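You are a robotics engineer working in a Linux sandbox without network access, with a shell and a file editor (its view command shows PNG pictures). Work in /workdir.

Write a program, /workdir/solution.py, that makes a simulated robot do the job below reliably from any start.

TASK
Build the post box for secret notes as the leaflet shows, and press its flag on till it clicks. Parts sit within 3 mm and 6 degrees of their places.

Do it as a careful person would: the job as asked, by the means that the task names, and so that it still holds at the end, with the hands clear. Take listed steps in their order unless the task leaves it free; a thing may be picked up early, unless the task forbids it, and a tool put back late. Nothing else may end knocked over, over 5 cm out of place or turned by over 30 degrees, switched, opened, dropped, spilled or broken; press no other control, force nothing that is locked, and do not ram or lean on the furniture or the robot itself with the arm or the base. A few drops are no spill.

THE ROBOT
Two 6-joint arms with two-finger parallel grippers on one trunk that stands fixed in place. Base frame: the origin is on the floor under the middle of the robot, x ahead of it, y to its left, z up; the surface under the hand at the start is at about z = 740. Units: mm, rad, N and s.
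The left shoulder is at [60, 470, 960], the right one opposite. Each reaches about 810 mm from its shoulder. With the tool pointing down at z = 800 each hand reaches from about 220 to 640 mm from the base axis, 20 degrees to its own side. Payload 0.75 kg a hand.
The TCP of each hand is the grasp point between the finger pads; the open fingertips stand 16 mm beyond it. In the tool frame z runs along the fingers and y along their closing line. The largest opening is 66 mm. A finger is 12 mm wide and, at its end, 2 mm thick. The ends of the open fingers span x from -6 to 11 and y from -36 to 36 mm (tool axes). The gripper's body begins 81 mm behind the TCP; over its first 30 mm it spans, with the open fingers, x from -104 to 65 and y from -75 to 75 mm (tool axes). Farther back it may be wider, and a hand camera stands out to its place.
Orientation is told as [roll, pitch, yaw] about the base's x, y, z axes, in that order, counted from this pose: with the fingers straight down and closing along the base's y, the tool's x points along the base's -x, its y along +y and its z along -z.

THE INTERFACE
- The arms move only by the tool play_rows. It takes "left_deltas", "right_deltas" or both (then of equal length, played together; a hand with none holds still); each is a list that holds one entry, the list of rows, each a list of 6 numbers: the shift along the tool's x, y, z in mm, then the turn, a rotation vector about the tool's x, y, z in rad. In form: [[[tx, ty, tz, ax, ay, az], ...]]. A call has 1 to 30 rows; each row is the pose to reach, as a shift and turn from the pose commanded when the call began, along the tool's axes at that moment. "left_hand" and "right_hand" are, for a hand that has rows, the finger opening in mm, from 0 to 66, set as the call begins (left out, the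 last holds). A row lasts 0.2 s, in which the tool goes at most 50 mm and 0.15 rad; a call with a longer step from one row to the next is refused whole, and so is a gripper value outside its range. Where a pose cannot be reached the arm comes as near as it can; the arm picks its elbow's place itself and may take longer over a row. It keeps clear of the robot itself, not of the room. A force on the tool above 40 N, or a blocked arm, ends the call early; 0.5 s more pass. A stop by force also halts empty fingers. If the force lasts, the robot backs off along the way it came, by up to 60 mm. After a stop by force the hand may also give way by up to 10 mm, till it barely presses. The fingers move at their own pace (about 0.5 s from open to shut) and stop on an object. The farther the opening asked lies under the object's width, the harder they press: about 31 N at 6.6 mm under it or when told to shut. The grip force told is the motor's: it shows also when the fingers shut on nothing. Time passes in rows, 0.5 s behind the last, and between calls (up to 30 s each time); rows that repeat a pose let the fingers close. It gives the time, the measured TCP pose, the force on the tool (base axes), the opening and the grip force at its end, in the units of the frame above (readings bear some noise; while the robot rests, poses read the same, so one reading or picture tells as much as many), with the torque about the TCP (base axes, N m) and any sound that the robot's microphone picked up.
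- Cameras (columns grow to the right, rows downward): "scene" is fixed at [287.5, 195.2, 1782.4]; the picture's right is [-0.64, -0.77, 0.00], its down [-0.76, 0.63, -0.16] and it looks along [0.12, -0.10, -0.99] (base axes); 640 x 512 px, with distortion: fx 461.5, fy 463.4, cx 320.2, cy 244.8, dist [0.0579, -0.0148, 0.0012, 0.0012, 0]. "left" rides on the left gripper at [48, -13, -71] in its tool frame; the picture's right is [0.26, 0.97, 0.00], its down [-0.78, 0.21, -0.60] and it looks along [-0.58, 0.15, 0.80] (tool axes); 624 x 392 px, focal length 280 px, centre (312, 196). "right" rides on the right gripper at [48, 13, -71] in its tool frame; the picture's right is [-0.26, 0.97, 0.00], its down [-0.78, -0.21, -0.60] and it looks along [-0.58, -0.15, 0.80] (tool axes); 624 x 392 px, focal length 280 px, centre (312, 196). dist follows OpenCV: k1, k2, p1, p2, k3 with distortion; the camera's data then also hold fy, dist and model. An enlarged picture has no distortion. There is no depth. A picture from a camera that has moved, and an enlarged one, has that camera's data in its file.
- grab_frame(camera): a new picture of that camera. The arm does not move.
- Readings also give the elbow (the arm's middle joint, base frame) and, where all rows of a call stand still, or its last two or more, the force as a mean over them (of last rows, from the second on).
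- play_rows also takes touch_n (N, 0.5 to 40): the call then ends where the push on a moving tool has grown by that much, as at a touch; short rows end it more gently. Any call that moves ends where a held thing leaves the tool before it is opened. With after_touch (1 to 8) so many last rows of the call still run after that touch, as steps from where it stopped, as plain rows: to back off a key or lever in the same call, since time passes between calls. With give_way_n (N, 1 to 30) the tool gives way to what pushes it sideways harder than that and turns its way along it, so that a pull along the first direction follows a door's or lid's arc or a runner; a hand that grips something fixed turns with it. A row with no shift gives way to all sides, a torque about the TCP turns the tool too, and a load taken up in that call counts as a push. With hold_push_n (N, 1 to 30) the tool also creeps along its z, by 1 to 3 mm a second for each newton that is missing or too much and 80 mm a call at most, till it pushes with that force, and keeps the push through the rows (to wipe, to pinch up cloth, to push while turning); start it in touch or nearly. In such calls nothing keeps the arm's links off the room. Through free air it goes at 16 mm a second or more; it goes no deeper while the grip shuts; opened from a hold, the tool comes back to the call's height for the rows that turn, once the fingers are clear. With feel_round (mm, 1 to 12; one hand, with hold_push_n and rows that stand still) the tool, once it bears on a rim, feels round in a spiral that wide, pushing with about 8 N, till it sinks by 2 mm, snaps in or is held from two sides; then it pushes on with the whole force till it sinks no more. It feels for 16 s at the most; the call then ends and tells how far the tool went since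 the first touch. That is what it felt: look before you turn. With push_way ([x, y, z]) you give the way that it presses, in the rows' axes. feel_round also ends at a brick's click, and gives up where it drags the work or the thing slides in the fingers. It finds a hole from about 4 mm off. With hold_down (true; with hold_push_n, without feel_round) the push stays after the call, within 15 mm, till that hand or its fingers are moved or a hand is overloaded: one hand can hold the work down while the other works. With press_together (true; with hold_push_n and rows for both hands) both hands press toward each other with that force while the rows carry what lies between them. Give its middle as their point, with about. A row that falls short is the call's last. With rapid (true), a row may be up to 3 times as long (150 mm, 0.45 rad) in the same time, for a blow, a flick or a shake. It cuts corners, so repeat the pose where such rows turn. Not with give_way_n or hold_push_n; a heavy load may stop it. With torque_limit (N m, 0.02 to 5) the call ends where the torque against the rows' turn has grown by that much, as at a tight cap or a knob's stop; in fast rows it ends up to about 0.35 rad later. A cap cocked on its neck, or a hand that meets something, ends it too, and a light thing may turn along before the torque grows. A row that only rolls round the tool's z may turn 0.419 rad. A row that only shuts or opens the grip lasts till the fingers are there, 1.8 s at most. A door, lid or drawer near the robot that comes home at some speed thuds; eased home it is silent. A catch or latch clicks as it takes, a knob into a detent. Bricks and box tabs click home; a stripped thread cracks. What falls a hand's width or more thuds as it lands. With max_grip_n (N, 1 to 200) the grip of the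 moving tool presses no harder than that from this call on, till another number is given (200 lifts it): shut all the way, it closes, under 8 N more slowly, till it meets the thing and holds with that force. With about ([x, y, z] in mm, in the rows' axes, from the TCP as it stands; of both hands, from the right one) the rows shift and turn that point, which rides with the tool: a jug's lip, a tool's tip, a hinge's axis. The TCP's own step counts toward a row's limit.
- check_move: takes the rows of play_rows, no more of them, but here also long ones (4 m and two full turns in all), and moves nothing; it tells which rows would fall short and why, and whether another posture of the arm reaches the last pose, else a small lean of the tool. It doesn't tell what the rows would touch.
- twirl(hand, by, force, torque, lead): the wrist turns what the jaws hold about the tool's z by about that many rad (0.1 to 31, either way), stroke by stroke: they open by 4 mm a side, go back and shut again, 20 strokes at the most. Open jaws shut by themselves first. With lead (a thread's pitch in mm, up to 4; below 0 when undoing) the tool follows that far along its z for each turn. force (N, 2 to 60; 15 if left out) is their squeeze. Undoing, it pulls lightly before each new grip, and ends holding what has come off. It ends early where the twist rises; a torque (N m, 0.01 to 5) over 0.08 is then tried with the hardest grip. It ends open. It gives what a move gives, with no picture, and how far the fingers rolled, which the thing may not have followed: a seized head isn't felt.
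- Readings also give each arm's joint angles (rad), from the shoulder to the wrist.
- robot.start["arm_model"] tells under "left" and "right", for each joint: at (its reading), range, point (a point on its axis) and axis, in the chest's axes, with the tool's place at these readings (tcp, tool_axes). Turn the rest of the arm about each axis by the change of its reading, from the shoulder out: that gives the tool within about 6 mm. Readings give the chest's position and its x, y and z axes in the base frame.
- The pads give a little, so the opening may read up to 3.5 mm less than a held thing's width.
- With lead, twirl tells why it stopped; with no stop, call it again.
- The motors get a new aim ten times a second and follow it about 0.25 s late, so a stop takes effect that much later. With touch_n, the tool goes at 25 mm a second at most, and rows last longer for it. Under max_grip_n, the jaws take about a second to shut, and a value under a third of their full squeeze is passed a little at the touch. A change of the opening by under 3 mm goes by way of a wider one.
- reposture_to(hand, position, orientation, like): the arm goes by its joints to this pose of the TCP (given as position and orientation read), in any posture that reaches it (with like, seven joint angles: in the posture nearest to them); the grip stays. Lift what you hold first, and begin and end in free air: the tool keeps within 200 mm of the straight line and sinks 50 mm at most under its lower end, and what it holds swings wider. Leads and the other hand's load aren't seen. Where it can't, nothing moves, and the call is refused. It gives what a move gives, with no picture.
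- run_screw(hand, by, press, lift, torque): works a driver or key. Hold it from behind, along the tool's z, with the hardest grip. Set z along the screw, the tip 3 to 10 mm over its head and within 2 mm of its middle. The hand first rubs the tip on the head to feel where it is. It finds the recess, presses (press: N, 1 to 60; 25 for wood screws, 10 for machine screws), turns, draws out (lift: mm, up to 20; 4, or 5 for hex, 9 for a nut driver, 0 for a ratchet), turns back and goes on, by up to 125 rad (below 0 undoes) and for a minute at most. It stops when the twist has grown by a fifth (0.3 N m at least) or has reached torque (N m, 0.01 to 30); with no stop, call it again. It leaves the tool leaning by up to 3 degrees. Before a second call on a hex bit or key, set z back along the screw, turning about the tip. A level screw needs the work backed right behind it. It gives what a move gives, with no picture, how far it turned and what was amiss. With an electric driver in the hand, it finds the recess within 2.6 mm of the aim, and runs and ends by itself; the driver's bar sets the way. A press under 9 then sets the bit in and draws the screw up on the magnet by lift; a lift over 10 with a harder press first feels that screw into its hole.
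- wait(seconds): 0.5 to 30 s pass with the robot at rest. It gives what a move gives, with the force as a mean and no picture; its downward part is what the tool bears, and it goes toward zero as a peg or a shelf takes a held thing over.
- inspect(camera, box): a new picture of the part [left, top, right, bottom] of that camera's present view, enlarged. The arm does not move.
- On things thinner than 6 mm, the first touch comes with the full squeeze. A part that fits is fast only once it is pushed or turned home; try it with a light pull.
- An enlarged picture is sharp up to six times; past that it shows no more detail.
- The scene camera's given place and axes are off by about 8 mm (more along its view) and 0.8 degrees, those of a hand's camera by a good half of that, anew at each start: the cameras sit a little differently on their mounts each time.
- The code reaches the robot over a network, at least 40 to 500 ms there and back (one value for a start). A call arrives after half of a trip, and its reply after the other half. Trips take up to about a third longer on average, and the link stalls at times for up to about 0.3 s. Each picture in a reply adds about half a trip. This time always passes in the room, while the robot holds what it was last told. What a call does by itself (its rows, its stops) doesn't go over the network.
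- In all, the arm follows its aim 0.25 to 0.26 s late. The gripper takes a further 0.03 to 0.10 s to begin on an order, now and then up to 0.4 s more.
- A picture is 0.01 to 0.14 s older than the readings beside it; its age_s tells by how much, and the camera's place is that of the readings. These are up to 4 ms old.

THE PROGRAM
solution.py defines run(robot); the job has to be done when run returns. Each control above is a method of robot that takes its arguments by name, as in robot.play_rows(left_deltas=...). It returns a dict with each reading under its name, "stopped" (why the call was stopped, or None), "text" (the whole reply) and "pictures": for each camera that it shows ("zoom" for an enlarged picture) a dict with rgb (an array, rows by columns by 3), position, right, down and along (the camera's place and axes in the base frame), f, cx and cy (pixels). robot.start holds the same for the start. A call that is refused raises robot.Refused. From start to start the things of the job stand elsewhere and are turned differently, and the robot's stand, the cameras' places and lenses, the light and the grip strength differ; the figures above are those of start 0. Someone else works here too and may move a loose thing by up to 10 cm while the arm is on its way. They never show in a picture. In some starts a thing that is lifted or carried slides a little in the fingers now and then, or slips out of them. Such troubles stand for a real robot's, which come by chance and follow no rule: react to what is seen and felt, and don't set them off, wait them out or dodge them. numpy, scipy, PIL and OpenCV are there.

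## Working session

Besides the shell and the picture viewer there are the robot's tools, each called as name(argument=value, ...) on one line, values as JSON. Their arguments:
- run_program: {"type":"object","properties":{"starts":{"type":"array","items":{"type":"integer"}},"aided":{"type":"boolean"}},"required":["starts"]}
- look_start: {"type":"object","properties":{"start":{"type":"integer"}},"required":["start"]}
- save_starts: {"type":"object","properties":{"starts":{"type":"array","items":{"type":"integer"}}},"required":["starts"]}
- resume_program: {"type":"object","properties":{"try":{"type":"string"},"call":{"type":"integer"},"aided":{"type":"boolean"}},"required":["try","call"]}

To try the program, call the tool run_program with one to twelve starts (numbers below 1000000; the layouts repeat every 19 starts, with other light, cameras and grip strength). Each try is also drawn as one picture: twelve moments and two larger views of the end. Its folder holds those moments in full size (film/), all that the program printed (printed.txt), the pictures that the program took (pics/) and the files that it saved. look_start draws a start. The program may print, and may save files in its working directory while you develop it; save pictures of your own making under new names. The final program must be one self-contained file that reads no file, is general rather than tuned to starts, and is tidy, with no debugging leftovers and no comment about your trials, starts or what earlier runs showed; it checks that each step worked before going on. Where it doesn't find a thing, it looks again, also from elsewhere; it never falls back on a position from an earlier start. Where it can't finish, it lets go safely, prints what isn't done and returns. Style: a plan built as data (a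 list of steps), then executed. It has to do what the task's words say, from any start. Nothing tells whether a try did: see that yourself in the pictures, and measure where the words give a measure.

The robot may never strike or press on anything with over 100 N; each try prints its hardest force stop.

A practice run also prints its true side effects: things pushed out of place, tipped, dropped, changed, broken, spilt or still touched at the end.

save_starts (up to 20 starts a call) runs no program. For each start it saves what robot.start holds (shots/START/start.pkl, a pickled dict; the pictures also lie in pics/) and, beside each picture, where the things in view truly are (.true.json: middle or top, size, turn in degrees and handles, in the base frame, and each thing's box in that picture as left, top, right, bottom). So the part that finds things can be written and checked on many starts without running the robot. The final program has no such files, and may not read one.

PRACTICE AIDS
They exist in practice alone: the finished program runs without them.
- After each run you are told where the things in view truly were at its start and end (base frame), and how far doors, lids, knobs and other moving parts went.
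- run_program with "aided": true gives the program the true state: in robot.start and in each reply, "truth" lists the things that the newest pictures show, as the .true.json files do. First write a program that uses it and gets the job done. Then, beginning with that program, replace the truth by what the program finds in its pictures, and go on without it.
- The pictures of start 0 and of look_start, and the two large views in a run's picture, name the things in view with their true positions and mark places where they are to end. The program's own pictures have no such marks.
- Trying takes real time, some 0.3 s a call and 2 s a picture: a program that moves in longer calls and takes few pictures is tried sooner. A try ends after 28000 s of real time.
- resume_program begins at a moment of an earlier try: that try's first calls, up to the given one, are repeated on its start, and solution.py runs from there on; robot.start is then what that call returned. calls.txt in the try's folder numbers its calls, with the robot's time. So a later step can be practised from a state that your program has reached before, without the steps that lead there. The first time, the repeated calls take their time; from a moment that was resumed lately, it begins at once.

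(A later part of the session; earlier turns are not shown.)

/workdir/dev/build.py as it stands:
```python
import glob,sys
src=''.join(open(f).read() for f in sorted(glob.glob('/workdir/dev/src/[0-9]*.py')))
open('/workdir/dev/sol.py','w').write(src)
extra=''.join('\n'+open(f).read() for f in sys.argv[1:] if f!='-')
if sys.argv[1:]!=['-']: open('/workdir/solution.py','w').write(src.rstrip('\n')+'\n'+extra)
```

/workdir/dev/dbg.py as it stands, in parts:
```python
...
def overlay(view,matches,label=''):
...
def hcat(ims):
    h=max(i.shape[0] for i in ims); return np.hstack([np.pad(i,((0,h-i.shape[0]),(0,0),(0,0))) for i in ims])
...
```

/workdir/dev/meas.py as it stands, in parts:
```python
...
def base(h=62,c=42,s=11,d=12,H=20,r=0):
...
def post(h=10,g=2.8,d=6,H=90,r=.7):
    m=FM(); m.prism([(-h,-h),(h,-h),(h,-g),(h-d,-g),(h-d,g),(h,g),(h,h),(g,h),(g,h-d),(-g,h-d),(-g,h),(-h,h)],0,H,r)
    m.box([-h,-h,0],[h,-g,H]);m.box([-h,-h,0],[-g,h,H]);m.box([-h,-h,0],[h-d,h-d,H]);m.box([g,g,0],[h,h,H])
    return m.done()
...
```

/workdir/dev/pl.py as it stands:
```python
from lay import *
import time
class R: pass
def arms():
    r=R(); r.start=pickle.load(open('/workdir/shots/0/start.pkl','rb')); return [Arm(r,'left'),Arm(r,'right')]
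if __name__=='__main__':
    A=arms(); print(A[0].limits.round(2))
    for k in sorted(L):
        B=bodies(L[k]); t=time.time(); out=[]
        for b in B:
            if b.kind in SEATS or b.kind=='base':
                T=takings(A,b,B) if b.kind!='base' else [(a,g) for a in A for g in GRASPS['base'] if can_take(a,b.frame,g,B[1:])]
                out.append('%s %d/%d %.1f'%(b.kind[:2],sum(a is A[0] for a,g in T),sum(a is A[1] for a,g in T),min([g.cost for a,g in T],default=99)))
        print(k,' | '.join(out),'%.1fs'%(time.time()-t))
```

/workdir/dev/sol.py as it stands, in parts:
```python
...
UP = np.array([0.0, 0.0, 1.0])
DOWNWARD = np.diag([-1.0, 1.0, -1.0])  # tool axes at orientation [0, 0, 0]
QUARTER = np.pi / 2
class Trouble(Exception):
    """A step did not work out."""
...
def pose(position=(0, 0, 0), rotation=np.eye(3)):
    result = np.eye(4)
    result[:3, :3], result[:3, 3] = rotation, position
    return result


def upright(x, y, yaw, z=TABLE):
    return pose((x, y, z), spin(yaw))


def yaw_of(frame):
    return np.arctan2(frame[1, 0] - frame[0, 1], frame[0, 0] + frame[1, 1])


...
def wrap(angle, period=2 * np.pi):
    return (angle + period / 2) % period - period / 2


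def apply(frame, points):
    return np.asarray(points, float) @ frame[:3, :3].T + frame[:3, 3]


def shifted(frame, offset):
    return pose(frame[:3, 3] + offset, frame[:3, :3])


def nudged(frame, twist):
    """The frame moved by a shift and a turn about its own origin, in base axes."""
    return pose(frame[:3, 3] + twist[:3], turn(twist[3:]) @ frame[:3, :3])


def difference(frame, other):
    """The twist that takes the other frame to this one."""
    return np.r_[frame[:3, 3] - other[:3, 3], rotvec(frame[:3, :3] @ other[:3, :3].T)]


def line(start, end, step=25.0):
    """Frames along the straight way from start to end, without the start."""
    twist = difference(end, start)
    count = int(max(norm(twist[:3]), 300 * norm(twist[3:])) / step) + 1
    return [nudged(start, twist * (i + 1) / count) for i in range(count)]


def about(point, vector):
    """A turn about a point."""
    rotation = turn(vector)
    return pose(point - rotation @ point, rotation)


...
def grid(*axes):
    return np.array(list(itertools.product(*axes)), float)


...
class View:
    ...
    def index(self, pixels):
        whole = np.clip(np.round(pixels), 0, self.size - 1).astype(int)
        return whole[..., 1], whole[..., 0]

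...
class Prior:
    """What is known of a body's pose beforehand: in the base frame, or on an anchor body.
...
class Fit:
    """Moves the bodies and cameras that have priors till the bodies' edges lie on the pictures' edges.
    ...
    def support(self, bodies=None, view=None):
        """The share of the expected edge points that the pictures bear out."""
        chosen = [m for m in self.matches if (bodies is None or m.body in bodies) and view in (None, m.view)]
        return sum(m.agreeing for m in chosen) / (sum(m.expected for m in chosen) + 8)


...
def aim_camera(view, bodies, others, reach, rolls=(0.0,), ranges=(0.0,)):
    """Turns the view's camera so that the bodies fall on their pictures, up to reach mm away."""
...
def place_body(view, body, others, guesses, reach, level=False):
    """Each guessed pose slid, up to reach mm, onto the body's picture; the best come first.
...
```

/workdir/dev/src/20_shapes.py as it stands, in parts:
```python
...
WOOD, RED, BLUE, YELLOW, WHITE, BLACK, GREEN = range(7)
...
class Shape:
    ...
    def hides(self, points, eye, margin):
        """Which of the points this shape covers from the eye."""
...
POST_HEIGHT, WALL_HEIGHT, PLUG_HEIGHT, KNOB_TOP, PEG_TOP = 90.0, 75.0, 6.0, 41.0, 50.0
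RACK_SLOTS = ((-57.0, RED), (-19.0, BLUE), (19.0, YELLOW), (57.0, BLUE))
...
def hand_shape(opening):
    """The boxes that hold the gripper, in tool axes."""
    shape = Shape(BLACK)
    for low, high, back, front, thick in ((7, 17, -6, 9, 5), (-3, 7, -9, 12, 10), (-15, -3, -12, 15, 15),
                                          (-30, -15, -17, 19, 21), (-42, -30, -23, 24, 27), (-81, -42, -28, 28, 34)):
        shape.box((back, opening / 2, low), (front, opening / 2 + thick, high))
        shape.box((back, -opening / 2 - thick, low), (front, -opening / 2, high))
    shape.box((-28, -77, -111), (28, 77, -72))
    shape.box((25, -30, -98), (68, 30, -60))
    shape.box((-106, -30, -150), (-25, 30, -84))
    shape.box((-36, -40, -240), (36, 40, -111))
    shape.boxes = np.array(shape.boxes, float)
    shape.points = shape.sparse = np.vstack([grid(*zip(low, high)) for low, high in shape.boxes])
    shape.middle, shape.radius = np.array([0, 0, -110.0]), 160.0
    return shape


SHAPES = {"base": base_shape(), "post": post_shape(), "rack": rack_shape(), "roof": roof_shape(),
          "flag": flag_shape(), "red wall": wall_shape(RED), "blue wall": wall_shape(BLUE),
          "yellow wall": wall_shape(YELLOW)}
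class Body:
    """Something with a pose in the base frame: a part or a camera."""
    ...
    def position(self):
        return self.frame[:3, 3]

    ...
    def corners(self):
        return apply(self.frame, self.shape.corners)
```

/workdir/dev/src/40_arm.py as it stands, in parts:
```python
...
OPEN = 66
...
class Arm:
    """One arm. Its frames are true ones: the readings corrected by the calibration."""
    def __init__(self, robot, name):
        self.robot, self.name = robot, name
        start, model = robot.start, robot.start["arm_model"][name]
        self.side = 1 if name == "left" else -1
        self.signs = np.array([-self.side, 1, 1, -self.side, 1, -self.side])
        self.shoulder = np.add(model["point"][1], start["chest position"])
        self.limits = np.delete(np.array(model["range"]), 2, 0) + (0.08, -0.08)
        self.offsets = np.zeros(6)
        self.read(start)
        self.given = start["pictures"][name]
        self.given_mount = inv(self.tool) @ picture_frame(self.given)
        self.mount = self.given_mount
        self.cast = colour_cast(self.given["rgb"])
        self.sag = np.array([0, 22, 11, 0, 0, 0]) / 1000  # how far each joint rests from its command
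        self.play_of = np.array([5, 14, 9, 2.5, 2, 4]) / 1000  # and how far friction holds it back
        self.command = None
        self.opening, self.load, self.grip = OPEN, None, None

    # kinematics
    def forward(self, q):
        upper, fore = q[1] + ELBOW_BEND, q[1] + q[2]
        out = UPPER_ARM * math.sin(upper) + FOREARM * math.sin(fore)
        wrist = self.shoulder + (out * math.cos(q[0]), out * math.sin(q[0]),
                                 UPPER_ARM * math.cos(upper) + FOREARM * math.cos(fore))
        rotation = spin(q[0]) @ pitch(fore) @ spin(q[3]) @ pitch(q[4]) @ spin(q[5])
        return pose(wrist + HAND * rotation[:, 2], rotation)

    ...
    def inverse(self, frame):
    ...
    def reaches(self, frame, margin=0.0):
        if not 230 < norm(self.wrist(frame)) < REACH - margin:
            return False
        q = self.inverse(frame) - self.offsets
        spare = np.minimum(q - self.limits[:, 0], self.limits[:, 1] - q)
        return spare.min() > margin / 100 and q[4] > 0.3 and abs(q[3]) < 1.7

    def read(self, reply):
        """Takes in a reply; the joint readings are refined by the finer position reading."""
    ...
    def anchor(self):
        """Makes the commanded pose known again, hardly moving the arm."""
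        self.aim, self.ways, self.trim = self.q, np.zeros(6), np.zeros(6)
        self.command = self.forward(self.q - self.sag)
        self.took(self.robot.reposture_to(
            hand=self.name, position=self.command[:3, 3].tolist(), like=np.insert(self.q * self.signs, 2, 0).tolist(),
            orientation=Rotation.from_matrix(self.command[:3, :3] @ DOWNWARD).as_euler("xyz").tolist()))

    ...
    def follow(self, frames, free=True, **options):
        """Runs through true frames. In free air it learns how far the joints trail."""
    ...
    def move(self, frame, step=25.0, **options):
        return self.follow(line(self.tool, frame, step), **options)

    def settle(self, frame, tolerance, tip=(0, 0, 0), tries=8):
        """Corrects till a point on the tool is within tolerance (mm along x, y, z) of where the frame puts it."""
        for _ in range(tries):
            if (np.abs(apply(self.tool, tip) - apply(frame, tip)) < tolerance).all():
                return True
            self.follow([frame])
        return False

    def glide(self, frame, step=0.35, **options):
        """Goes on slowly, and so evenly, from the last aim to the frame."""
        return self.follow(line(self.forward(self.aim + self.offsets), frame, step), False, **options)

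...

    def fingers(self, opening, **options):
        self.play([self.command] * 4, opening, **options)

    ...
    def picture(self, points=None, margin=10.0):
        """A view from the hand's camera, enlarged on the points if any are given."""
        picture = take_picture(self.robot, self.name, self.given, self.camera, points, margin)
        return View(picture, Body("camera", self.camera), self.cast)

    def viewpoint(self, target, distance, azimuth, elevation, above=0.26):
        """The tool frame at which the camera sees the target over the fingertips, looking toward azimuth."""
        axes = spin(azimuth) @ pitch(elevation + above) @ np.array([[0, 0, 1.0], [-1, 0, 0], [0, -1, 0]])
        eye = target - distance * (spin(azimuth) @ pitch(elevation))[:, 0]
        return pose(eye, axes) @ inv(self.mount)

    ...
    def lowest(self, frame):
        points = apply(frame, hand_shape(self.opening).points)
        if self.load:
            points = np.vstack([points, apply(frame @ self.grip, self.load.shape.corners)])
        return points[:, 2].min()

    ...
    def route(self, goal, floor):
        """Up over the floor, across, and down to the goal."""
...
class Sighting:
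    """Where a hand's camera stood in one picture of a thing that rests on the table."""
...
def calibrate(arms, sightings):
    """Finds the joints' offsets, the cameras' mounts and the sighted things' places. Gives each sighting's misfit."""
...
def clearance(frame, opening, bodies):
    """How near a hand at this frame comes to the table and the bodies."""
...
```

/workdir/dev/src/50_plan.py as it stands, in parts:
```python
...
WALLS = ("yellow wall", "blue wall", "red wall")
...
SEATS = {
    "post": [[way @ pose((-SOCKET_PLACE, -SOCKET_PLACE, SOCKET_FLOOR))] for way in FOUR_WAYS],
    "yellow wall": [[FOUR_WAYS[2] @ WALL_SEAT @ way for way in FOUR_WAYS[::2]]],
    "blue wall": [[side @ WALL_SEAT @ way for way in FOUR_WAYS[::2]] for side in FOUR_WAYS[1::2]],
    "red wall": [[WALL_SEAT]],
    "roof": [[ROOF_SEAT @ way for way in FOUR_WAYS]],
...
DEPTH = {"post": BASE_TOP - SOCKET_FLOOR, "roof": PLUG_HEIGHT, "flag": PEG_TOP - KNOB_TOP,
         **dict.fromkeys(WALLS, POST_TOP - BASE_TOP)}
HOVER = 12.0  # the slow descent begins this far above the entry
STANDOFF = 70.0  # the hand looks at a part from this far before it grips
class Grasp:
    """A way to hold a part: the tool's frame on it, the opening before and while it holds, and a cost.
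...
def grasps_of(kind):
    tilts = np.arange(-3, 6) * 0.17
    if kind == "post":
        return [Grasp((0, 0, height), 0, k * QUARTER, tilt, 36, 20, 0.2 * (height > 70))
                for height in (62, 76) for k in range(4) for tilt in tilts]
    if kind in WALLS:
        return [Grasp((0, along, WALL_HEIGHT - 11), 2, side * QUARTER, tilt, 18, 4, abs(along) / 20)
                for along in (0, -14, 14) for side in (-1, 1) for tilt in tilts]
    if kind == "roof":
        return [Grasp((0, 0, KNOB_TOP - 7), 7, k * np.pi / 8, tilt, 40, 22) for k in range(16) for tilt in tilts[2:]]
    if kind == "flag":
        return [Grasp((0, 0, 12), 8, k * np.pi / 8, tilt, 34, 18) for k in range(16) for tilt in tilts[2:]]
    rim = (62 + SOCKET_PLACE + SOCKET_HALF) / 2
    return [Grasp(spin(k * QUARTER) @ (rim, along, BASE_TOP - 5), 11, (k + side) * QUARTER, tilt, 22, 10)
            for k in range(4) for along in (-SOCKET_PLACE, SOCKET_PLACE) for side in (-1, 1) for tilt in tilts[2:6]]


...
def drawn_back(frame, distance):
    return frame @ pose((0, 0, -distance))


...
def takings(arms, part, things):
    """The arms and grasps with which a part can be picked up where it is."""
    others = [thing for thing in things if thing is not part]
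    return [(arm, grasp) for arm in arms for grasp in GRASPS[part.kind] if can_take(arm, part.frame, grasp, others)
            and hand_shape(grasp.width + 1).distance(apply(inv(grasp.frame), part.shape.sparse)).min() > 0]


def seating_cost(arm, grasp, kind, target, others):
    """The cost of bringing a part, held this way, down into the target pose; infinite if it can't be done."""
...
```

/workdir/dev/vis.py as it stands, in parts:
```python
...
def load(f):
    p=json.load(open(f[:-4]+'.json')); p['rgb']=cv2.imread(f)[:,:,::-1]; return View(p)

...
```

```bash
cd /workdir; python - <<'EOF'
s=open('dev/src/20_shapes.py').read()
s=s.replace('''((7, 17, -6, 9, 5), (-3, 7, -9, 12, 10), (-15, -3, -12, 15, 15),
                                          (-30, -15, -17, 19, 21), (-42, -30, -23, 24, 27), (-81, -42, -28, 28, 34)):''','''(
            (12, 17, -4, 7.5, 3.5), (7, 12, -6, 9, 6), (-3, 7, -9, 12, 10), (-15, -3, -12, 15, 15),
            (-30, -15, -17, 19, 21), (-42, -30, -23, 24, 27), (-81, -42, -28, 28, 34)):''')
open('dev/src/20_shapes.py','w').write(s)
s=open('dev/src/50_plan.py').read()
s=s.replace("Grasp((0, 0, 12), 8, k","Grasp((0, 0, 13.5), 10, k")
open('dev/src/50_plan.py','w').write(s)
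s=open('dev/src/40_arm.py').read()
a=s.index('    def glide('); b=s.index('    def fingers(')
s=s[:a]+'''    def plumb(self, rise, step, **options):
        """Goes on straight up or down from the last aim, keeping the trim."""
        aim = self.forward(self.aim + self.offsets)
        return self.follow(line(aim, shifted(aim, UP * rise), step), False, **options)

    def sink(self, frame, tip, step=0.35):
        """Goes down to the frame slowly, and so evenly. The wrist, whose joints stick least, is trimmed
        so that a point on the tool comes over, and turns like, its place in that frame."""
        tip, q = pose(tip), self.q + self.offsets
        slopes = np.array([difference(self.forward(q + step) @ tip, self.tool @ tip) for step in np.eye(6)[3:] * 1e-4])
        error = difference(frame @ tip, self.tool @ tip)
        change = np.linalg.solve(slopes.T[[0, 1, 5]] * 1e4, error[[0, 1, 5]])
        self.trim[3:] = np.clip(self.trim[3:] + change * (1.0, 0.65, 1.0), -0.035, 0.035)
        return self.plumb(min(error[2], -0.7), step)

'''+s[b:]
s=s.replace('''        self.opening, self.load, self.grip = OPEN, None, None
''','''        self.opening, self.load, self.grip, self.grasp = OPEN, None, None, None
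        self.sight = self.mount  # the camera's mount as the last close look showed it
''')
open('dev/src/40_arm.py','w').write(s)
EOF
cat > dev/src/60_job.py <<'EOF'

# ---------------------------------------------------------------- the job

def note(*words):
    pass


class Job:
    """What is known of the table, and the steps that build the box."""

    def __init__(self, robot):
        self.robot = robot
        self.arms = [Arm(robot, name) for name in ("left", "right")]
        self.things, self.base = [], None

    @property
    def box(self):
        """The base and all that is built onto it."""
        return [self.base] + [thing for thing in self.things if thing.seat is not None]

    def loose(self, kind):
        return [thing for thing in self.things if thing.kind == kind and thing.seat is None]

    def besides(self, *bodies):
        return [thing for thing in self.things if thing not in bodies]

    def other(self, arm):
        return self.arms[arm is self.arms[0]]

    # getting about

    def travel(self, arm, goal, **options):
        floor = max(thing.corners[:, 2].max() for thing in self.besides(arm.load)) + 22
        self.check(arm.follow(arm.route(goal, floor), **options))

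    def park(self, arm):
        rest = pose((300, 470 * arm.side, 1000), DOWNWARD)
        if norm(arm.tool[:3, 3] - rest[:3, 3]) > 40:
            self.travel(arm, rest)

    @staticmethod
    def check(stopped):
        if stopped:
            raise Trouble(stopped)

    # choosing

    def open_seats(self, kind):
        filled = [thing.seat[:3, 3] for thing in self.box[1:]]
        return [seat for seat in SEATS[kind] if all(norm(seat[0][:3, 3] - place) > 5 for place in filled)]

    def choose(self, kind):
        """The arm, part, grasp and seat for the next part of this kind: the hardest seat comes first."""
        ways = [(arm, part, grasp) for part in self.loose(kind) for arm, grasp in takings(self.arms, part, self.things)]
        choices = []
        for seat in self.open_seats(kind):
            costs = [(seating_cost(arm, grasp, kind, self.base.frame @ frame, self.besides(part)), i, j)
                     for i, (arm, part, grasp) in enumerate(ways) for j, frame in enumerate(seat)]
            cost, i, j = min(costs, default=(np.inf, 0, 0))
            if cost == np.inf:
                return None
            choices.append((cost, (*ways[i], seat[j])))
        note("choices", [round(c[0], 2) for c in choices])
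        return max(choices, key=lambda choice: choice[0])[1]

    # picking up

    def spot(self, arm, part):
        """Looks at a part from the hand and corrects its pose."""
        view = arm.picture(part.corners, 20)
        part.frame = place_body(view, part, self.things, [part.frame], 18, True)[0]
        prior = Prior(part, (10, 10, 0.5), (0.003, 0.03, 0.03) if part.kind in WALLS else (0.003, 0.003, 0.15))
        fit = Fit([view], [part], [prior], self.things, (8, 6, 4, 3, 2))
        note(fit, "spot")
        return fit.support() > 0.45

    def pick(self, arm, part, grasp):
        self.park(self.other(arm))
        self.travel(arm, drawn_back(part.frame @ grasp.frame, STANDOFF), opening=OPEN)
        if not self.spot(arm, part):
            raise Trouble(f"the {part.kind} is not where it was")
        tool = part.frame @ grasp.frame
        self.check(arm.move(drawn_back(tool, 45), opening=grasp.opening))
        arm.settle(drawn_back(tool, 40), 1.5, tries=2)
        self.check(arm.move(tool, 6))
        arm.settle(tool, (1.0, 1.0, 1.3), tries=4)
        arm.fingers(0)
        note(arm, "closed", tool)
        if abs(arm.width - grasp.width + 1) > 3.5:
            raise Trouble(f"the fingers missed the {part.kind}")
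        slip = difference(inv(arm.tool) @ part.frame @ grasp.pinch, inv(grasp.frame) @ grasp.pinch)
        arm.grip = nudged(inv(grasp.frame) @ grasp.pinch, slip * (1, 0, 1, 0, 1, 0)) @ inv(grasp.pinch)
        arm.load, arm.grasp, arm.opening = part, grasp, grasp.width
        self.check(arm.move(shifted(arm.tool, UP * 25), 6))

    # putting in

    def target(self, kind, seat):
        """Where a seat is, going by the parts that it enters."""
        holders = [thing for thing in self.box[1:] if thing.kind == ("roof" if kind == "flag" else "post")]
        if kind == "post":
            return self.base.frame @ seat
        if kind in WALLS:
            holders = sorted(holders, key=lambda post: norm(post.seat[:3, 3] - seat[:3, 3]))[:2]
        top = (0, 0, KNOB_TOP if kind == "flag" else POST_HEIGHT)
        ideal = np.array([apply(self.base.frame @ holder.seat, top) for holder in holders])
        actual = np.array([apply(holder.frame, top) for holder in holders])
        arms = ideal - ideal.mean(0)
        twist = np.cross(arms, actual - ideal)[:, 2].sum() / max((arms ** 2).sum(), 1)
        return nudged(self.base.frame @ seat, np.r_[(actual - ideal).mean(0), 0, 0, twist])

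    def mouth(self, kind, seat):
        """Points round the place where a part enters its seat."""
        half = {"post": (14, 14), "roof": (52, 52), "flag": (12, 12)}.get(kind, (8, 36))
        return apply(self.base.frame @ seat, grid((-half[0], half[0]), (-half[1], half[1]), (DEPTH[kind] + 1,)))

    def watch(self, arm, seat):
        """Brings the other hand's camera to where it sees the held part enter its seat."""
        watcher, kind = self.other(arm), arm.load.kind
        mouth, target = self.mouth(kind, seat), self.base.frame @ seat
        hands = [arm.body(), arm.body(target @ inv(arm.grip))]
        middle = mouth.mean(0) + UP * (0 if kind in ("roof", "flag") else 20)
        toward = middle - watcher.shoulder
        radial, own = math.atan2(toward[1], toward[0]), yaw_of(arm.tool @ pose(rotation=DOWNWARD))
        ranked = []
        for azimuth, elevation, distance in grid(radial + np.linspace(-1.5, 1.5, 17), (0.3, 0.45, 0.6, 0.75, 0.9),
                                                 (230, 270, 320)):
            frame = watcher.viewpoint(middle, distance, azimuth, elevation)
            if watcher.reaches(frame, 5):
                eye, hidden = (frame @ watcher.mount)[:3, 3], np.zeros(len(mouth), bool)
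                for body in self.besides(arm.load) + hands[:1]:
                    hidden |= body.shape.hides(apply(inv(body.frame), mouth), apply(inv(body.frame), eye), -0.5)
                if kind in WALLS:
                    angle = abs(abs(wrap(azimuth - yaw_of(target) + QUARTER, np.pi)) - 0.4)
                else:
                    angle = 0.4 * abs(math.cos(azimuth - own))
                ranked.append((3 * hidden.mean() + distance / 300 + angle + 0.1 * abs(azimuth - radial)
                               + 2 * abs(elevation - {"roof": 0.3, "flag": 0.45}.get(kind, 0.7)), frame))
        for _, frame in sorted(ranked, key=lambda entry: entry[0]):
            if clearance(frame, OPEN, self.things + hands) > 25:
                self.travel(watcher, frame, opening=OPEN)
                watcher.sight = watcher.mount
                return
        raise Trouble("no place to watch from")

    def gauge(self, arm, seat, search=0.0):
        """Measures the held part and the box together, from both hands."""
        part, watcher, box = arm.load, self.other(arm), self.box
        mouth = self.mouth(part.kind, seat)
        points = np.vstack([mouth, np.minimum(part.corners, (np.inf, np.inf, part.position[2] + 55))])
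        views = [arm.picture(points, 10 + search), watcher.picture(points, 12 + search)]
        camera, start, best = views[1].camera, {body: body.frame for body in (part, *box)}, None
        round_part = part.kind in ("roof", "flag")
        for search, swing in [(search, 0), (14, 0), (14, 0.15), (14, -0.15), (20, 0.3), (20, -0.3), (30, 0)]:
            for body, frame in start.items():
                body.frame = frame
            camera.frame = watcher.tool @ watcher.sight
            part.frame = about(apply(part.frame, arm.grasp.pinch[:3, 3]), arm.tool[:3, 1] * swing) @ part.frame
            priors = [Prior(self.base, (3 + search, 3 + search, 2), (0.005, 0.005, 0.03)), Prior(camera, 4, 0.008),
                      Prior(part, (2, 1, 2), (0.03, 0.08, 0.05) if round_part else (0.012, 0.08, 0.012),
                            pivot=arm.grasp.pinch), *self.seat_priors()]
            fit = Fit(views, [part, *box], priors, [*self.things, arm.body()], (7, 5, 3, 2), [box, [part]], search)
            merit = min(fit.support([part], views[1]), fit.support(box, views[1]), fit.support() + 0.1)
            if best is None or merit > best[0]:
                best = merit, fit, {body: body.frame for body in (camera, *start)}
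            if merit > 0.6:
                break
        for body, frame in (best[2] if best[0] > 0.35 else start).items():
            body.frame = frame
        note(best[1], "gauge", part, box, swing, search)
        if best[0] <= 0.35:
            raise Trouble(f"can't make out the {part.kind} at the box")
        watcher.sight, arm.grip = inv(watcher.tool) @ camera.frame, inv(arm.tool) @ part.frame

    def seat_priors(self):
        return [Prior(part, (0.25, 0.25, 0.15), (0.008, 0.008, 0.012), self.base, part.seat) if part.kind == "post"
                else Prior(part, (0.8, 0.8, 0.4), 0.01, self.base, part.seat) for part in self.box[1:]]

    def insert(self, arm, seat):
        part, depth = arm.load, DEPTH[arm.load.kind]

        def over(height):
            return self.target(part.kind, seat) @ pose((0, 0, depth + height)) @ inv(arm.grip)

        def offset():
            return difference(inv(self.target(part.kind, seat)) @ part.frame, pose((0, 0, depth)))

        self.travel(arm, over(HOVER))
        self.watch(arm, seat)
        self.gauge(arm, seat, 10)
        for attempt in range(12):
            if attempt == 0 or np.abs(arm.trim).max() > 0.02:
                arm.move(over(HOVER))
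                arm.settle(over(HOVER), 2.0, arm.grip[:3, 3], 2)
            for height in (9, 6, 3, None, 1.5):
                if height is None:
                    self.gauge(arm, seat)
                else:
                    self.check(arm.sink(over(height), arm.grip[:3, 3]))
                note(arm, "sink", offset())
            self.check(arm.sink(over(-4.5), arm.grip[:3, 3]))
            note(arm, "peck", offset())
            if offset()[2] < -2:
                for _ in range(2):
                    arm.plumb(-offset()[2] - depth - 4, 1.5, touch_n=12)
                    note(arm, "home", offset())
                    if offset()[2] < 1.5 - depth:
                        return
            self.check(arm.plumb(HOVER + 3 - offset()[2], 3))
        raise Trouble(f"the {part.kind} won't go in")

    def let_go(self, arm):
        arm.load = None
        arm.fingers(arm.grasp.opening)
        self.check(arm.move(drawn_back(arm.tool, 50), 8))

    def build_in(self, kind):
        choice = self.choose(kind)
        if choice is None:
            raise Trouble("no way")
        arm, part, grasp, seat = choice
        note("build", arm.name, kind, part.position, seat[:3, 3], grasp.pinch[:3, 3], np.degrees(np.arccos(-grasp.frame[2, 2])))
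        self.pick(arm, part, grasp)
        self.insert(arm, seat)
        part.seat = seat
        self.let_go(arm)
EOF
cat > dev/dv.py <<'EOF'
# development harness
import time,types,traceback
def truths(r,name): return [t for t in r.get('truth',[]) if name in t['name']]
def tframe(t): return upright(*t['centre'][:2],np.radians(t['yaw']),t['foot_top_z'][0])
def deg(t): return np.r_[t[:3],np.degrees(t[3:])]
class Log:
    def __init__(s,robot):
        s.rb=robot; s.start=robot.start; s.Refused=robot.Refused; s.last=robot.start; s.n=0; s.clock=0
    def __getattr__(s,k):
        def f(**kw):
            r=getattr(s.rb,k)(**kw); s.last=r; s.n+=1; s.clock=r.get('clock',s.clock)
            if r.get('stopped'): print('   call',s.n,k,'STOPPED',r['stopped'][:200])
            for l in r['text'].split('\n'):
                if 'sound' in l or 'heard' in l or 'short' in l: print('   call',s.n,k,l[:200],[x for x in r if 'sound' in x])
            return r
        return f
NIM=[0]; RB=[None]
def note(*w):
    rb=RB[0]; head='%4d %5.0f'%(rb.n,rb.clock)
    if isinstance(w[0],Fit):
        fit=w[0]; views=list(dict.fromkeys(m.view for m in fit.matches)); NIM[0]+=1
        cv2.imwrite('v%03d.jpg'%NIM[0],hcat([overlay(v,fit.matches,'%d %s %.2f'%(NIM[0],w[1],fit.support(view=v))) for v in views]),[1,92])
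        if w[1]=='gauge': print(head,'v%03d'%NIM[0],'gauge part',[round(fit.support([w[2]],v),2) for v in views],'box',[round(fit.support(w[3],v),2) for v in views],w[4:],'base',w[3][0].position,np.degrees(yaw_of(w[3][0].frame)).round(2))
        else: print(head,'v%03d'%NIM[0],w[1],'%.2f'%fit.support(),*w[2:])
    elif isinstance(w[0],Arm):
        a=w[0]; x=w[2] if len(w)>2 else None
        print(head,a.name[0],w[1],a.tool[:3,3] if x is None else deg(difference(a.tool,x) if x.ndim==2 else x),'F',a.force,'w',a.width,'trim',(a.trim[3:]*1000).round(0),*w[3:])
    else: print(head,*w)
sys.modules.setdefault('solmod',types.ModuleType('solmod'))
for _n,_c in list(globals().items()):
    if isinstance(_c,type) and _c.__module__==__name__: _c.__module__='solmod'; setattr(sys.modules['solmod'],_n,_c)
def ckpt(J,name):
    rb=J.robot; J.robot=None
    for a in J.arms: a.robot=None
    pickle.dump((J,rb.n,NIM[0]),open('ck_%s.pkl'%name,'wb')); print('CHECKPOINT',name,'call',rb.n); J.robot=rb
    for a in J.arms: a.robot=rb
def restore(robot,f):
    sys.stdout=open('log.txt','w',buffering=1)
    J,n,NIM[0]=pickle.load(open(f,'rb')); rb=RB[0]=Log(robot); rb.n=n; J.robot=rb
    for a in J.arms: a.robot=rb
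    for b in J.things: b.shape=SHAPES.get(b.kind,b.shape)
    return J
def true_setup(robot):
    sys.stdout=open('log.txt','w',buffering=1)
    rb=RB[0]=Log(robot); J=Job(rb); r=robot.start
    J.base=Body('base',tframe(truths(r,'box base')[0])); posts=[Body('post',tframe(t)) for t in truths(r,'grooved')]
    red=truths(r,'slotted')[0]['centre']; rack=Body('rack',upright(red[0]+57,red[1],0))
    walls=[Body({RED:'red',BLUE:'blue',YELLOW:'yellow'}[c]+' wall',upright(red[0]+57+x,red[1],0,746)) for x,c in RACK_SLOTS]
    J.things=[J.base,rack,Body('roof',tframe(truths(r,'roof')[0])),Body('flag',tframe(truths(r,'flag')[0])@pose((0,-8.5,0))),*posts,*walls]
    for a in J.arms: a.anchor(); J.park(a)
    S=[]; base=J.base; arms=J.arms
    for a in arms:
        d=base.position-a.shoulder; radial=np.arctan2(d[1],d[0]); n=0
        C=[a.viewpoint(base.middle,dist,radial+az,el) for dist in (220,260,300,350) for az in np.linspace(-1.5,1.5,11) for el in (.55,.7,.85,1.,1.15)]
        C=[g for g in C if a.reaches(g,5) and a.lowest(g)>855]; Q=np.array([a.inverse(g) for g in C])*(1,1,1,1,1,.5)
        ch=[int(norm(Q-Q.mean(0),axis=1).argmin())]
        while len(ch)<7: ch.append(int(norm(Q[:,None]-Q[ch],axis=2).min(1).argmax()))
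        for g in [C[i] for i in ch[:1]+sorted(ch[1:],key=lambda i:Q[i,5])]:
            J.travel(a,g)
            v=a.picture(base.corners,45 if n<2 else 15); pr=Prior(v.camera,20,.08)
            aim_camera(v,[base],J.things,55,(-.08,-.04,0,.04,.08),(-.06,0,.06))
            F=Fit([v],[base],[pr],J.things,(10,7,5,4,3,2,2))
            if F.support()>.5: S.append(Sighting(a,base,F,v)); n+=1; m=calibrate(arms,S)
            else: note(F,'cal')
        J.park(a)
    print('misfit',m); print('base',base.position,np.degrees(yaw_of(base.frame)),truths(r,'box base')[0]['centre'])
    return J
def tru(J,name):
    return [(t['centre'],t['yaw'],t['tilt']) for t in truths(J.robot.last,name)]
EOF
cat > dev/ex7.py <<'EOF'
def run(robot):
    J=true_setup(robot); ckpt(J,'cal')
    try:
        for i,kind in enumerate(['post']*4+['yellow wall','blue wall','blue wall','red wall','roof','flag']):
            J.build_in(kind); ckpt(J,str(i))
    except Exception: traceback.print_exc(file=sys.stdout)
EOF
python dev/build.py dev/dbg.py dev/dv.py dev/ex7.py; cd dev; python pl.py | cut -c1-3,120- | awk '{print $1,$(NF-2),$(NF-1)}' | tr '\n' ';'
```

```text
awk: cmd. line:1: (FILENAME=- FNR=1) fatal: attempt to access field -1
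```

run_program(starts=[6,9], aided=true)

```text
start 6: the program ran to its end; ended at 489 s after 228 calls; force stops 0; side effects: none; picture: runs/026_start6/film.png
truly, at the start (base frame, mm): post box base middle [423.0, 9.0, 750.0], turned 179.0 degrees; grooved post middle [280.0, 26.0, 785.0], turned -100.0 degrees; grooved post middle [384.0, 227.0, 785.0], turned -19.0 degrees; grooved post middle [504.0, 114.0, 785.0], turned -60.0 degrees; grooved post middle [349.0, 117.0, 785.0], turned 174.0 degrees; slotted wall middle [328.0, -205.0, 783.0], turned -90.0 degrees; plywood wall middle [404.0, -205.0, 783.0], turned -90.0 degrees; plywood wall middle [366.0, -205.0, 783.0], turned -90.0 degrees; plywood wall middle [442.0, -205.0, 783.0], turned -90.0 degrees; post box roof middle [488.0, 228.0, 765.0], turned 158.0 degrees; flag middle [297.0, -68.0, 769.0], turned 143.0 degrees; stick-on wax seal middle [412.0, 405.0, 787.0], turned -90.0 degrees
truly, at the end (base frame, mm): post box base middle [422.0, 9.0, 750.0], turned 178.0 degrees; grooved post middle [463.0, -34.0, 791.0], turned 88.0 degrees; grooved post middle [379.0, -32.0, 791.0], turned -2.0 degrees; grooved post middle [381.0, 52.0, 791.0], turned -91.0 degrees; grooved post middle [465.0, 50.0, 791.0], turned 178.0 degrees; slotted wall middle [328.0, -205.0, 783.0], turned -90.0 degrees; plywood wall middle [380.0, 10.0, 797.0], turned 88.0 degrees; plywood wall middle [366.0, -205.0, 783.0], turned -90.0 degrees; plywood wall middle [442.0, -205.0, 783.0], turned -90.0 degrees; post box roof middle [488.0, 228.0, 765.0], turned 158.0 degrees; flag middle [297.0, -68.0, 769.0], turned 143.0 degrees; stick-on wax seal middle [412.0, 405.0, 787.0], turned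 -90.0 degrees; seal holder middle [443.0, 405.0, 762.0], turned -90.0 degrees; leaflet middle [745.0, -26.0, 873.0], turned -85.0 degrees; creased sheet right corner middle [342.0, 513.0, 751.0], turned to -16.0 degrees (shut -180.0, open 0.0)
truly, parts that move: creased sheet right corner turns from -180 (shut) to 0 (open) degrees: -16 at the start, -16 to -16 on the way, -16 at the end; creased sheet front flap turns from 180 (shut) to 0 (open) degrees: 17.9 at the start, 17.9 to 17.9 on the way, 17.9 at the end; pink mailer left inner wall turns from 90 (shut) to 0 (open) degrees: 0 at the start, 0 to 0 on the way, 0 at the end; pink mailer left wall top turns from 90 (shut) to 0 (open) degrees: 0 at the start, 0 to 0 on the way, 0 at the end; pink mailer left front ear turns from 90 (shut) to 0 (open) degrees: -0 at the start, -0 to -0 on the way, -0 at the end; pink mailer left outer wall turns from 90 (shut) to 0 (open) degrees: -0 at the start, -0 to -0 on the way, -0 at the end

start 9: the program ran to its end; ended at 614 s after 303 calls; force stops 0; side effects: none; picture: runs/026_start9/film.png
truly, at the start (base frame, mm): post box base middle [348.0, -10.0, 750.0], turned 180.0 degrees; grooved post middle [302.0, 152.0, 785.0], turned -96.0 degrees; grooved post middle [267.0, 200.0, 785.0], turned 17.0 degrees; grooved post middle [489.0, 133.0, 785.0], turned -82.0 degrees; grooved post middle [343.0, 204.0, 785.0], turned -158.0 degrees; slotted wall middle [328.0, -155.0, 783.0], turned -90.0 degrees; plywood wall middle [404.0, -155.0, 783.0], turned -90.0 degrees; plywood wall middle [366.0, -155.0, 783.0], turned -90.0 degrees; plywood wall middle [442.0, -155.0, 783.0], turned -90.0 degrees; post box roof middle [477.0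, 316.0, 765.0], turned -168.0 degrees; flag middle [507.0, 15.0, 769.0], turned -121.0 degrees; stick-on wax seal middle [412.0, 455.0, 787.0], turned -90.0 degrees; seal holder middle [443.0, 455.0, 762.0], turned -90.0 degrees; note bundle middle [395.0, -395.0, 748.0], turned -6.0 degrees; leaflet middle [704.0, -15.0, 873.0], turned -98.0 degrees; creased sheet right corner middle [342.0, 563.0, 751.0], turned to -16.0 degrees (shut -180.0, open 0.0)
truly, at the end (base frame, mm): post box base middle [393.0, 4.0, 750.0], turned 175.0 degrees; grooved post middle [355.0, 49.0, 791.0], turned -95.0 degrees; grooved post middle [439.0, 42.0, 791.0], turned 175.0 degrees; slotted wall middle [328.0, -155.0, 783.0], turned -90.0 degrees; plywood wall middle [404.0, -155.0, 783.0], turned -90.0 degrees; plywood wall middle [366.0, -155.0, 783.0], turned -90.0 degrees; plywood wall middle [442.0, -155.0, 783.0], turned -90.0 degrees; post box roof middle [477.0, 316.0, 765.0], turned -168.0 degrees; flag middle [507.0, 15.0, 769.0], turned -121.0 degrees; stick-on wax seal middle [412.0, 455.0, 787.0], turned -90.0 degrees; creased sheet right corner middle [342.0, 563.0, 751.0], turned to -16.0 degrees (shut -180.0, open 0.0); seal holder middle [443.0, 455.0, 762.0], turned -90.0 degrees; note bundle middle [395.0, -395.0, 748.0], turned -6.0 degrees; leaflet middle [704.0, -15.0, 873.0], turned -98.0 degrees; creased sheet front flap middle [359.0, 680.0, 750.0], turned to 17.9 degrees (shut 180.0, open 0.0); creased sheet middle [435.0, 680.0, 740.0], turned -90.0 degrees
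truly, parts that move: creased sheet right corner turns from -180 (shut) to 0 (open) degrees: -16 at the start, -16 to -16 on the way, -16 at the end; creased sheet front flap turns from 180 (shut) to 0 (open) degrees: 17.9 at the start, 17.9 to 17.9 on the way, 17.9 at the end; pink mailer left inner wall turns from 90 (shut) to 0 (open) degrees: 0 at the start, 0 to 0 on the way, 0 at the end; pink mailer left wall top turns from 90 (shut) to 0 (open) degrees: 0 at the start, 0 to 0 on the way, 0 at the end; pink mailer left front ear turns from 90 (shut) to 0 (open) degrees: -0 at the start, -0 to -0 on the way, -0 at the end; pink mailer left outer wall turns from 90 (shut) to 0 (open) degrees: -0 at the start, -0 to -0 on the way, -0 at the end
```

```bash
cd /workdir; cut -c1-170 runs/026_start6/log.txt
```

```text
misfit [0.94 0.66 1.12 1.53 2.06 1.23 1.23 0.63 1.31 2.12 0.96 1.01 1.57 0.6 ]
base [423.67  10.41 740.  ] 179.12112297702657 [423.0, 9.0, 750.0]
CHECKPOINT cal call 40
  40   109 choices [np.float64(0.41), np.float64(0.02), np.float64(0.02), np.float64(0.67)]
  40   109 build right post [280.  26. 740.] [-42.  42.   6.] [ 0.  0. 62.] 19.480565034447995
  43   120 v001 spot 0.84
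  51   129 r closed [ 0.76 -0.49 -0.48 -0.15 -0.09 -0.17] F [1.  1.2 0.7] w 19.1 trim [0. 0. 0.]
  57   144 v002 gauge part [0.0, 0.69] box [0.0, 0.9] (0, 10) base [423.63  11.08 741.44] 178.92
  59   148 r sink [ 3.29 -0.32 10.41 -0.1  -0.54  0.19] F [-1.6 -2.1  0.4] w 19.1 trim [ 4. -3.  0.]
  60   151 r sink [-1.5   1.29  2.48  0.18  0.37  0.09] F [-2.5 -2.1  0.3] w 19.1 trim [-2.  5.  2.]
  61   153 r sink [-0.65  0.96  1.48 -0.    0.12  0.02] F [1.4 2.7 0.4] w 19.1 trim [-4. -0.  6.]
  63   153 v003 gauge part [0.0, 0.8] box [0.0, 0.84] (0, 14) base [423.88  11.4  741.24] 178.95
  63   153 r sink [-0.98  0.97  2.22  0.02  0.1  -0.07] F [1.4 2.7 0.4] w 19.1 trim [-4. -0.  6.]
  64   155 r sink [-0.83  0.95  1.83  0.02  0.07 -0.05] F [ 0.1  0.7 -0.2] w 19.1 trim [-6. -3.  7.]
  65   159 r peck [-0.53 -0.87 -2.22 -0.64  0.32 -0.07] F [0.2 2.  8.3] w 19.1 trim [-8. -6.  9.]
  66   162 r home [  0.14  -1.79 -14.81  -0.72   0.11  -0.19] F [-2.3 -0.9  6. ] w 19.1 trim [-8. -6.  9.]
CHECKPOINT 0 call 68
  68   166 choices [np.float64(0.4), np.float64(0.02), np.float64(0.44)]
  68   166 build left post [384. 227. 740.] [42. 42.  6.] [ 0.  0. 62.] 19.480565034447995
  71   177 v004 spot 0.78
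  75   184 l closed [ 0.46 -0.56 -0.64  0.02 -0.05  0.09] F [ 0.4 -0.1  0.1] w 19.4 trim [0. 0. 0.]
   call 79 play_rows right hand out of reach, approached as far as the arm can: row 1 (row 1: the arm would meet the robot's body; short by 12.0 mm and 0.0 rad) []
  81   197 v005 gauge part [0.0, 0.76] box [0.0, 0.85] (0, 14) base [425.25   9.82 742.06] 179.49
  85   203 l sink [ 1.79 -0.45 10.62  0.1  -0.26 -0.11] F [ 0.9 -1.6 -1.3] w 19.4 trim [ 2. -4. -1.]
  86   206 l sink [-0.21 -0.91  4.5  -0.42 -0.05  0.38] F [ 1.3 -2.1 -0.6] w 19.4 trim [-3. -0. -3.]
  87   208 l sink [-1.1   0.91  2.82 -0.05  0.11  0.29] F [-1.1  3.1  0.7] w 19.4 trim [1. 1. 2.]
  89   208 v006 gauge part [0.0, 0.74] box [0.0, 0.77] (0, 0.0) base [426.64   9.8  741.9 ] 179.48
  89   208 l sink [-2.51  1.03  2.54 -0.03  0.11  0.23] F [-1.1  3.1  0.7] w 19.4 trim [1. 1. 2.]
  90   210 l sink [-2.23  2.21  0.35  0.3   0.03  0.11] F [-2.8  4.8  0.9] w 19.4 trim [ 5. -5.  7.]
  91   214 l peck [ 0.96 -0.93 -0.47 -0.41 -0.78 -0.06] F [-1.3  0.4  1.7] w 19.4 trim [  5. -13.  11.]
  93   217 l sink [ 2.77 -1.5  12.87 -0.05 -0.87  0.04] F [ 2.1 -2.  -0.8] w 19.4 trim [ 11. -12.  -5.]
  94   222 l sink [-0.88  2.43  3.16  0.5  -0.24  0.18] F [-2.4  2.9  1. ] w 19.4 trim [ 6. -4. -5.]
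  95   223 l sink [-0.94 -0.72  3.75 -0.2  -0.3  -0.14] F [-1.8  2.3  1.7] w 19.4 trim [  1. -10.   2.]
  97   223 v007 gauge part [0.0, 0.71] box [0.0, 0.74] (0, 0.0) base [428.12  10.04 742.35] 179.43
  97   223 l sink [-2.67 -0.24  2.85  0.67 -0.22 -0.06] F [-1.8  2.3  1.7] w 19.4 trim [  1. -10.   2.]
  98   225 l sink [-0.46 -0.6   2.64  0.63 -0.76 -0.12] F [-1.3  0.6 -0.1] w 19.4 trim [ 11. -14.  -1.]
  99   230 l peck [-0.23  0.15 -4.15  0.66 -0.83  0.03] F [-0.5  1.   2.7] w 19.4 trim [ 15. -14.  -5.]
 100   232 l home [ 0.75 -4.74 -4.77 -0.36 -1.11  0.19] F [-4.   4.6 11.7] w 19.4 trim [ 15. -14.  -5.]
 101   235 l home [  1.57 -14.72  -6.8   -2.01  -1.99   0.03] F [-2.3  0.6 15.9] w 19.4 trim [ 15. -14.  -5.]
 103   238 l sink [ 1.48 -1.39 -6.95  1.11 -1.88  0.21] F [ 0.2 -2.2 -0.3] w 19.4 trim [ 35. -11. -24.]
 104   240 l sink [ 1.3  -0.99 -6.94  1.18 -1.83  0.2 ] F [ 1.7 -2.5  0.3] w 19.4 trim [ 34.  -6. -21.]
 105   241 l sink [ 0.74 -0.35 -7.08  1.14 -1.5   0.11] F [ 0.7 -1.3  0.4] w 19.4 trim [ 32.  -2. -18.]
 107   241 v008 gauge part [0.0, 0.62] box [0.0, 0.78] (0.3, 20) base [419.13  12.95 742.7 ] 179.68
 107   241 l sink [ 9.88 11.67 -4.58 15.34 -1.57 -0.2 ] F [ 0.7 -1.3  0.4] w 19.4 trim [ 32.  -2. -18.]
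 108   244 l sink [ 2.76  2.65 -2.98 13.15  0.28 -0.04] F [ 1.1 -2.7  0.3] w 19.4 trim [-35.  -8.   9.]
 109   246 l peck [ 2.3   1.17 -4.26 12.81  0.1  -0.63] F [-0.5 -2.4  0.4] w 19.4 trim [-35.  -9.  16.]
   call 110 play_rows STOPPED stopped in row 10 (left hand): the force on the tool changed by as much as was asked; the commanded pose now lies on the row's line, as far 
 111   249 l home [ 4.11 -3.07 -6.01 11.74 -0.04 -0.28] F [0.7 1.  1.3] w 19.4 trim [0. 0. 0.]
 112   252 l home [ 6.52 -8.16 -7.5  10.47 -0.6   0.02] F [-0.6  1.2  7.9] w 19.4 trim [0. 0. 0.]
 114   255 l sink [ 0.72  0.3   1.76 12.59  0.67 -0.04] F [-1.3  1.1 -2.2] w 19.4 trim [-5. 13. -9.]
 115   256 l sink [ 0.19 -2.09  2.52 12.04  0.84  0.06] F [ 1.5 -2.2 -0.7] w 19.4 trim [-8. 13. -8.]
 116   258 l sink [ 1.46 -2.04  2.32 12.02  0.59  0.11] F [ 3.  -3.4 -0.9] w 19.4 trim [ -2.  18. -11.]
 118   258 v009 gauge part [0.0, 0.73] box [0.0, 0.71] (0.15, 14) base [418.95  14.89 741.69] 178.24
 118   258 l sink [ 2.39  4.04  7.7  20.89  0.94  1.34] F [ 3.  -3.4 -0.9] w 19.4 trim [ -2.  18. -11.]
 119   263 l sink [-1.9   1.83  0.75 20.29  1.09 -0.37] F [-2.2  2.6  0.3] w 19.4 trim [-29.  16.  27.]
 120   267 l peck [-0.34  0.93 -1.46 20.03  0.87  0.02] F [-2.6  4.   3.7] w 19.4 trim [-29.   9.  24.]
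 125   274 l sink [ 1.03 -0.42 11.21 -0.13 -0.34  0.02] F [-1.6  1.8 -0.2] w 19.4 trim [-2. -4.  6.]
 126   278 l sink [ 1.66 -2.13  7.25 -0.58 -0.32  0.19] F [-2.3  2.2  0.2] w 19.4 trim [ 1. -1. -0.]
 127   281 l sink [ 0.12  1.83  3.01  0.45  0.01 -0.14] F [-2.7  3.   1.3] w 19.4 trim [ 21.   3. -18.]
 129   281 v010 gauge part [0.0, 0.77] box [0.0, 0.87] (0, 0.0) base [420.08  14.36 740.61] 178.16
 129   281 l sink [-1.06  2.75  5.06  0.58 -0.03  0.03] F [-2.7  3.   1.3] w 19.4 trim [ 21.   3. -18.]
 130   285 l sink [ 3.31 -1.23  5.51 -0.55 -0.78  0.64] F [ 0.7 -0.8  2. ] w 19.4 trim [-3.  1.  6.]
 131   291 l peck [ 0.26 -0.54 -3.37 -0.29 -0.4  -0.01] F [-3.2  3.5  6.4] w 19.4 trim [ 9. 10. -2.]
 132   294 l home [ 2.6  -8.33 -4.15 -1.57 -0.27  0.13] F [-5.5  4.7 14.7] w 19.2 trim [ 9. 10. -2.]
   call 133 play_rows STOPPED stopped in row 10 (left hand): the force on the tool changed by as much as was asked; the commanded pose now lies on the row's line, as far 
 134   298 l home [  4.13 -10.   -13.05  -2.31  -0.56   0.12] F [-0.1  1.  -0.2] w 19.1 trim [0. 0. 0.]
CHECKPOINT 1 call 136
 136   301 choices [np.float64(0.36), np.float64(0.02)]
 136   301 build left post [349. 117. 740.] [-42. -42.   6.] [ 0.  0. 62.] 19.480565034447995
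 139   315 v011 spot 0.76
 147   324 l closed [-0.   -0.45  0.51 -0.02 -0.16 -0.15] F [ 1.8 -1.5  1.2] w 19.1 trim [0. 0. 0.]
 152   334 v012 gauge part [0.0, 0.8] box [0.0, 0.88] (0, 10) base [424.47  11.2  741.05] 178.39
 155   339 l sink [-0.84 -0.03  9.49 -0.38 -0.02  0.19] F [-4.4  3.9  0.3] w 19.1 trim [ 6. -1. -9.]
 156   342 l sink [-3.84  2.04  7.81  0.2   0.58  0.32] F [-0.2 -0.4  1.2] w 19.1 trim [ 3. -0. -3.]
 157   345 l sink [ 1.75 -1.29 -1.42 -0.34 -0.47  0.03] F [ 1.6 -3.8  6.5] w 19.1 trim [-8.  9. 11.]
 159   345 v013 gauge part [0.0, 0.79] box [0.0, 0.83] (0, 14) base [424.68  11.4  740.09] 178.34
 159   345 l sink [ 1.52 -1.17  1.1  -0.46 -0.27  0.22] F [ 1.6 -3.8  6.5] w 19.1 trim [-8.  9. 11.]
 160   348 l sink [ 1.3  -1.18  1.19 -0.48 -0.16  0.13] F [-1.5  1.   2.3] w 19.1 trim [-5.  5. 12.]
 161   352 l peck [ 0.09  0.48 -2.33 -0.13 -0.   -0.04] F [-0.2  0.4  1. ] w 19.1 trim [-2.  0. 11.]
 162   355 l home [ -1.07   0.68 -12.93  -0.17   0.08  -0.22] F [-2.1  0.6 10.9] w 19.1 trim [-2.  0. 11.]
CHECKPOINT 2 call 164
 164   360 choices [np.float64(0.02)]
 164   360 build left post [504. 114. 740.] [ 42. -42.   6.] [ 0.  0. 62.] 9.740282517223976
 167   368 v014 spot 0.83
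 176   378 l closed [ 2.78 -0.5   2.28 -0.23 -0.66  0.1 ] F [-0.5 -0.2  3.7] w 19.3 trim [0. 0. 0.]
   call 180 play_rows right hand out of reach, approached as far as the arm can: row 6 (row 6: the arm would meet the robot's body; short by 20.0 mm and 0.0 rad) []
 182   392 v015 gauge part [0.0, 0.77] box [0.0, 0.93] (0, 10) base [425.66   9.9  740.62] 178.51
 184   398 l sink [ 3.14  2.74  9.08  0.5  -0.45  0.21] F [0.4 0.1 1.8] w 19.3 trim [-2. -2. -1.]
 185   400 l sink [-0.28 -0.69  4.46  0.05  0.01  0.09] F [0.6 0.2 1.1] w 19.3 trim [-1.  8.  0.]
 186   402 l sink [-1.28 -1.88  2.57 -0.15  0.02 -0.07] F [ 1.4 -1.   0.8] w 19.3 trim [0. 6. 2.]
 188   402 v016 gauge part [0.0, 0.7] box [0.0, 0.64] (0, 0.0) base [425.26   9.57 741.5 ] 178.34
 188   402 l sink [-1.46 -1.62  1.08 -0.14 -0.27  0.08] F [ 1.4 -1.   0.8] w 19.3 trim [0. 6. 2.]
 189   404 l sink [-1.15 -1.31 -0.24 -0.04 -0.36  0.11] F [-0.9 -0.3  1.5] w 19.3 trim [1. 1. 4.]
 190   407 l peck [-0.87 -0.84 -3.46 -0.05 -0.41  0.08] F [-3.3  2.5  3.1] w 19.3 trim [ 1. -3.  6.]
 191   410 l home [ -0.59  -1.6  -16.34  -0.25  -0.25  -0.02] F [-2.4  1.2  5.6] w 19.3 trim [ 1. -3.  6.]
CHECKPOINT 3 call 193
 193   414 choices [np.float64(0.42)]
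 193   414 build right yellow wall [ 404. -205.  746.] [42. -0. 20.] [ 0.  0. 64.] 19.480565034447995
 197   428 v017 spot 0.85
 206   439 r closed [-1.62 -4.44 10.08 -0.96  0.41 -0.35] F [2.7 1.4 3.8] w 3.2 trim [0. 0. 0.]
 212   452 v018 gauge part [0.0, 0.9] box [0.0, 0.94] (0, 10) base [424.1   10.54 741.66] 178.13
 217   465 r sink [ 3.01  2.49 -1.02  1.43 -1.35 -0.14] F [-0.7  0.2  1.1] w 2.9 trim [  8.  16. -14.]
 218   466 r sink [ 1.39  1.22 -2.23  1.16 -1.01  0.31] F [-0.5 -0.4  0. ] w 2.9 trim [  6.   7. -20.]
 219   467 r sink [-0.45  0.51 -5.22  0.9  -0.62  0.05] F [1.  1.  1.4] w 2.9 trim [  5.   2. -16.]
 221   467 v019 gauge part [0.0, 0.91] box [0.0, 0.91] (0, 14) base [424.82  10.88 741.49] 177.84
 221   467 r sink [-0.06  0.97 -3.82  0.75 -0.13  0.32] F [1.  1.  1.4] w 2.9 trim [  5.   2. -16.]
 222   470 r sink [ 1.17  1.87 -4.49  0.98 -0.38  0.24] F [-0.1  0.9  0.4] w 2.9 trim [  7.  -0. -11.]
 223   471 r peck [ 1.14  0.82 -4.4   0.75 -0.35  0.17] F [-2.3 -2.3  0.2] w 2.9 trim [ 9. -6. -9.]
 225   483 r home [  1.19   3.09 -70.94  -0.24   0.49  -1.2 ] F [0.4 2.5 1.5] w 2.9 trim [ 9. -6. -9.]
 226   485 r home [  0.85   2.21 -77.45  -0.47   0.67  -1.15] F [1.5 1.8 8.9] w 2.9 trim [ 9. -6. -9.]
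CHECKPOINT 4 call 228
Traceback (most recent call last):
  File "solution.py", line 1338, in run
    J.build_in(kind); ckpt(J,str(i))
    ~~~~~~~~~~^^^^^^
  File "solution.py", line 1233, in build_in
    raise Trouble("no way")
solmod.Trouble: no way
```

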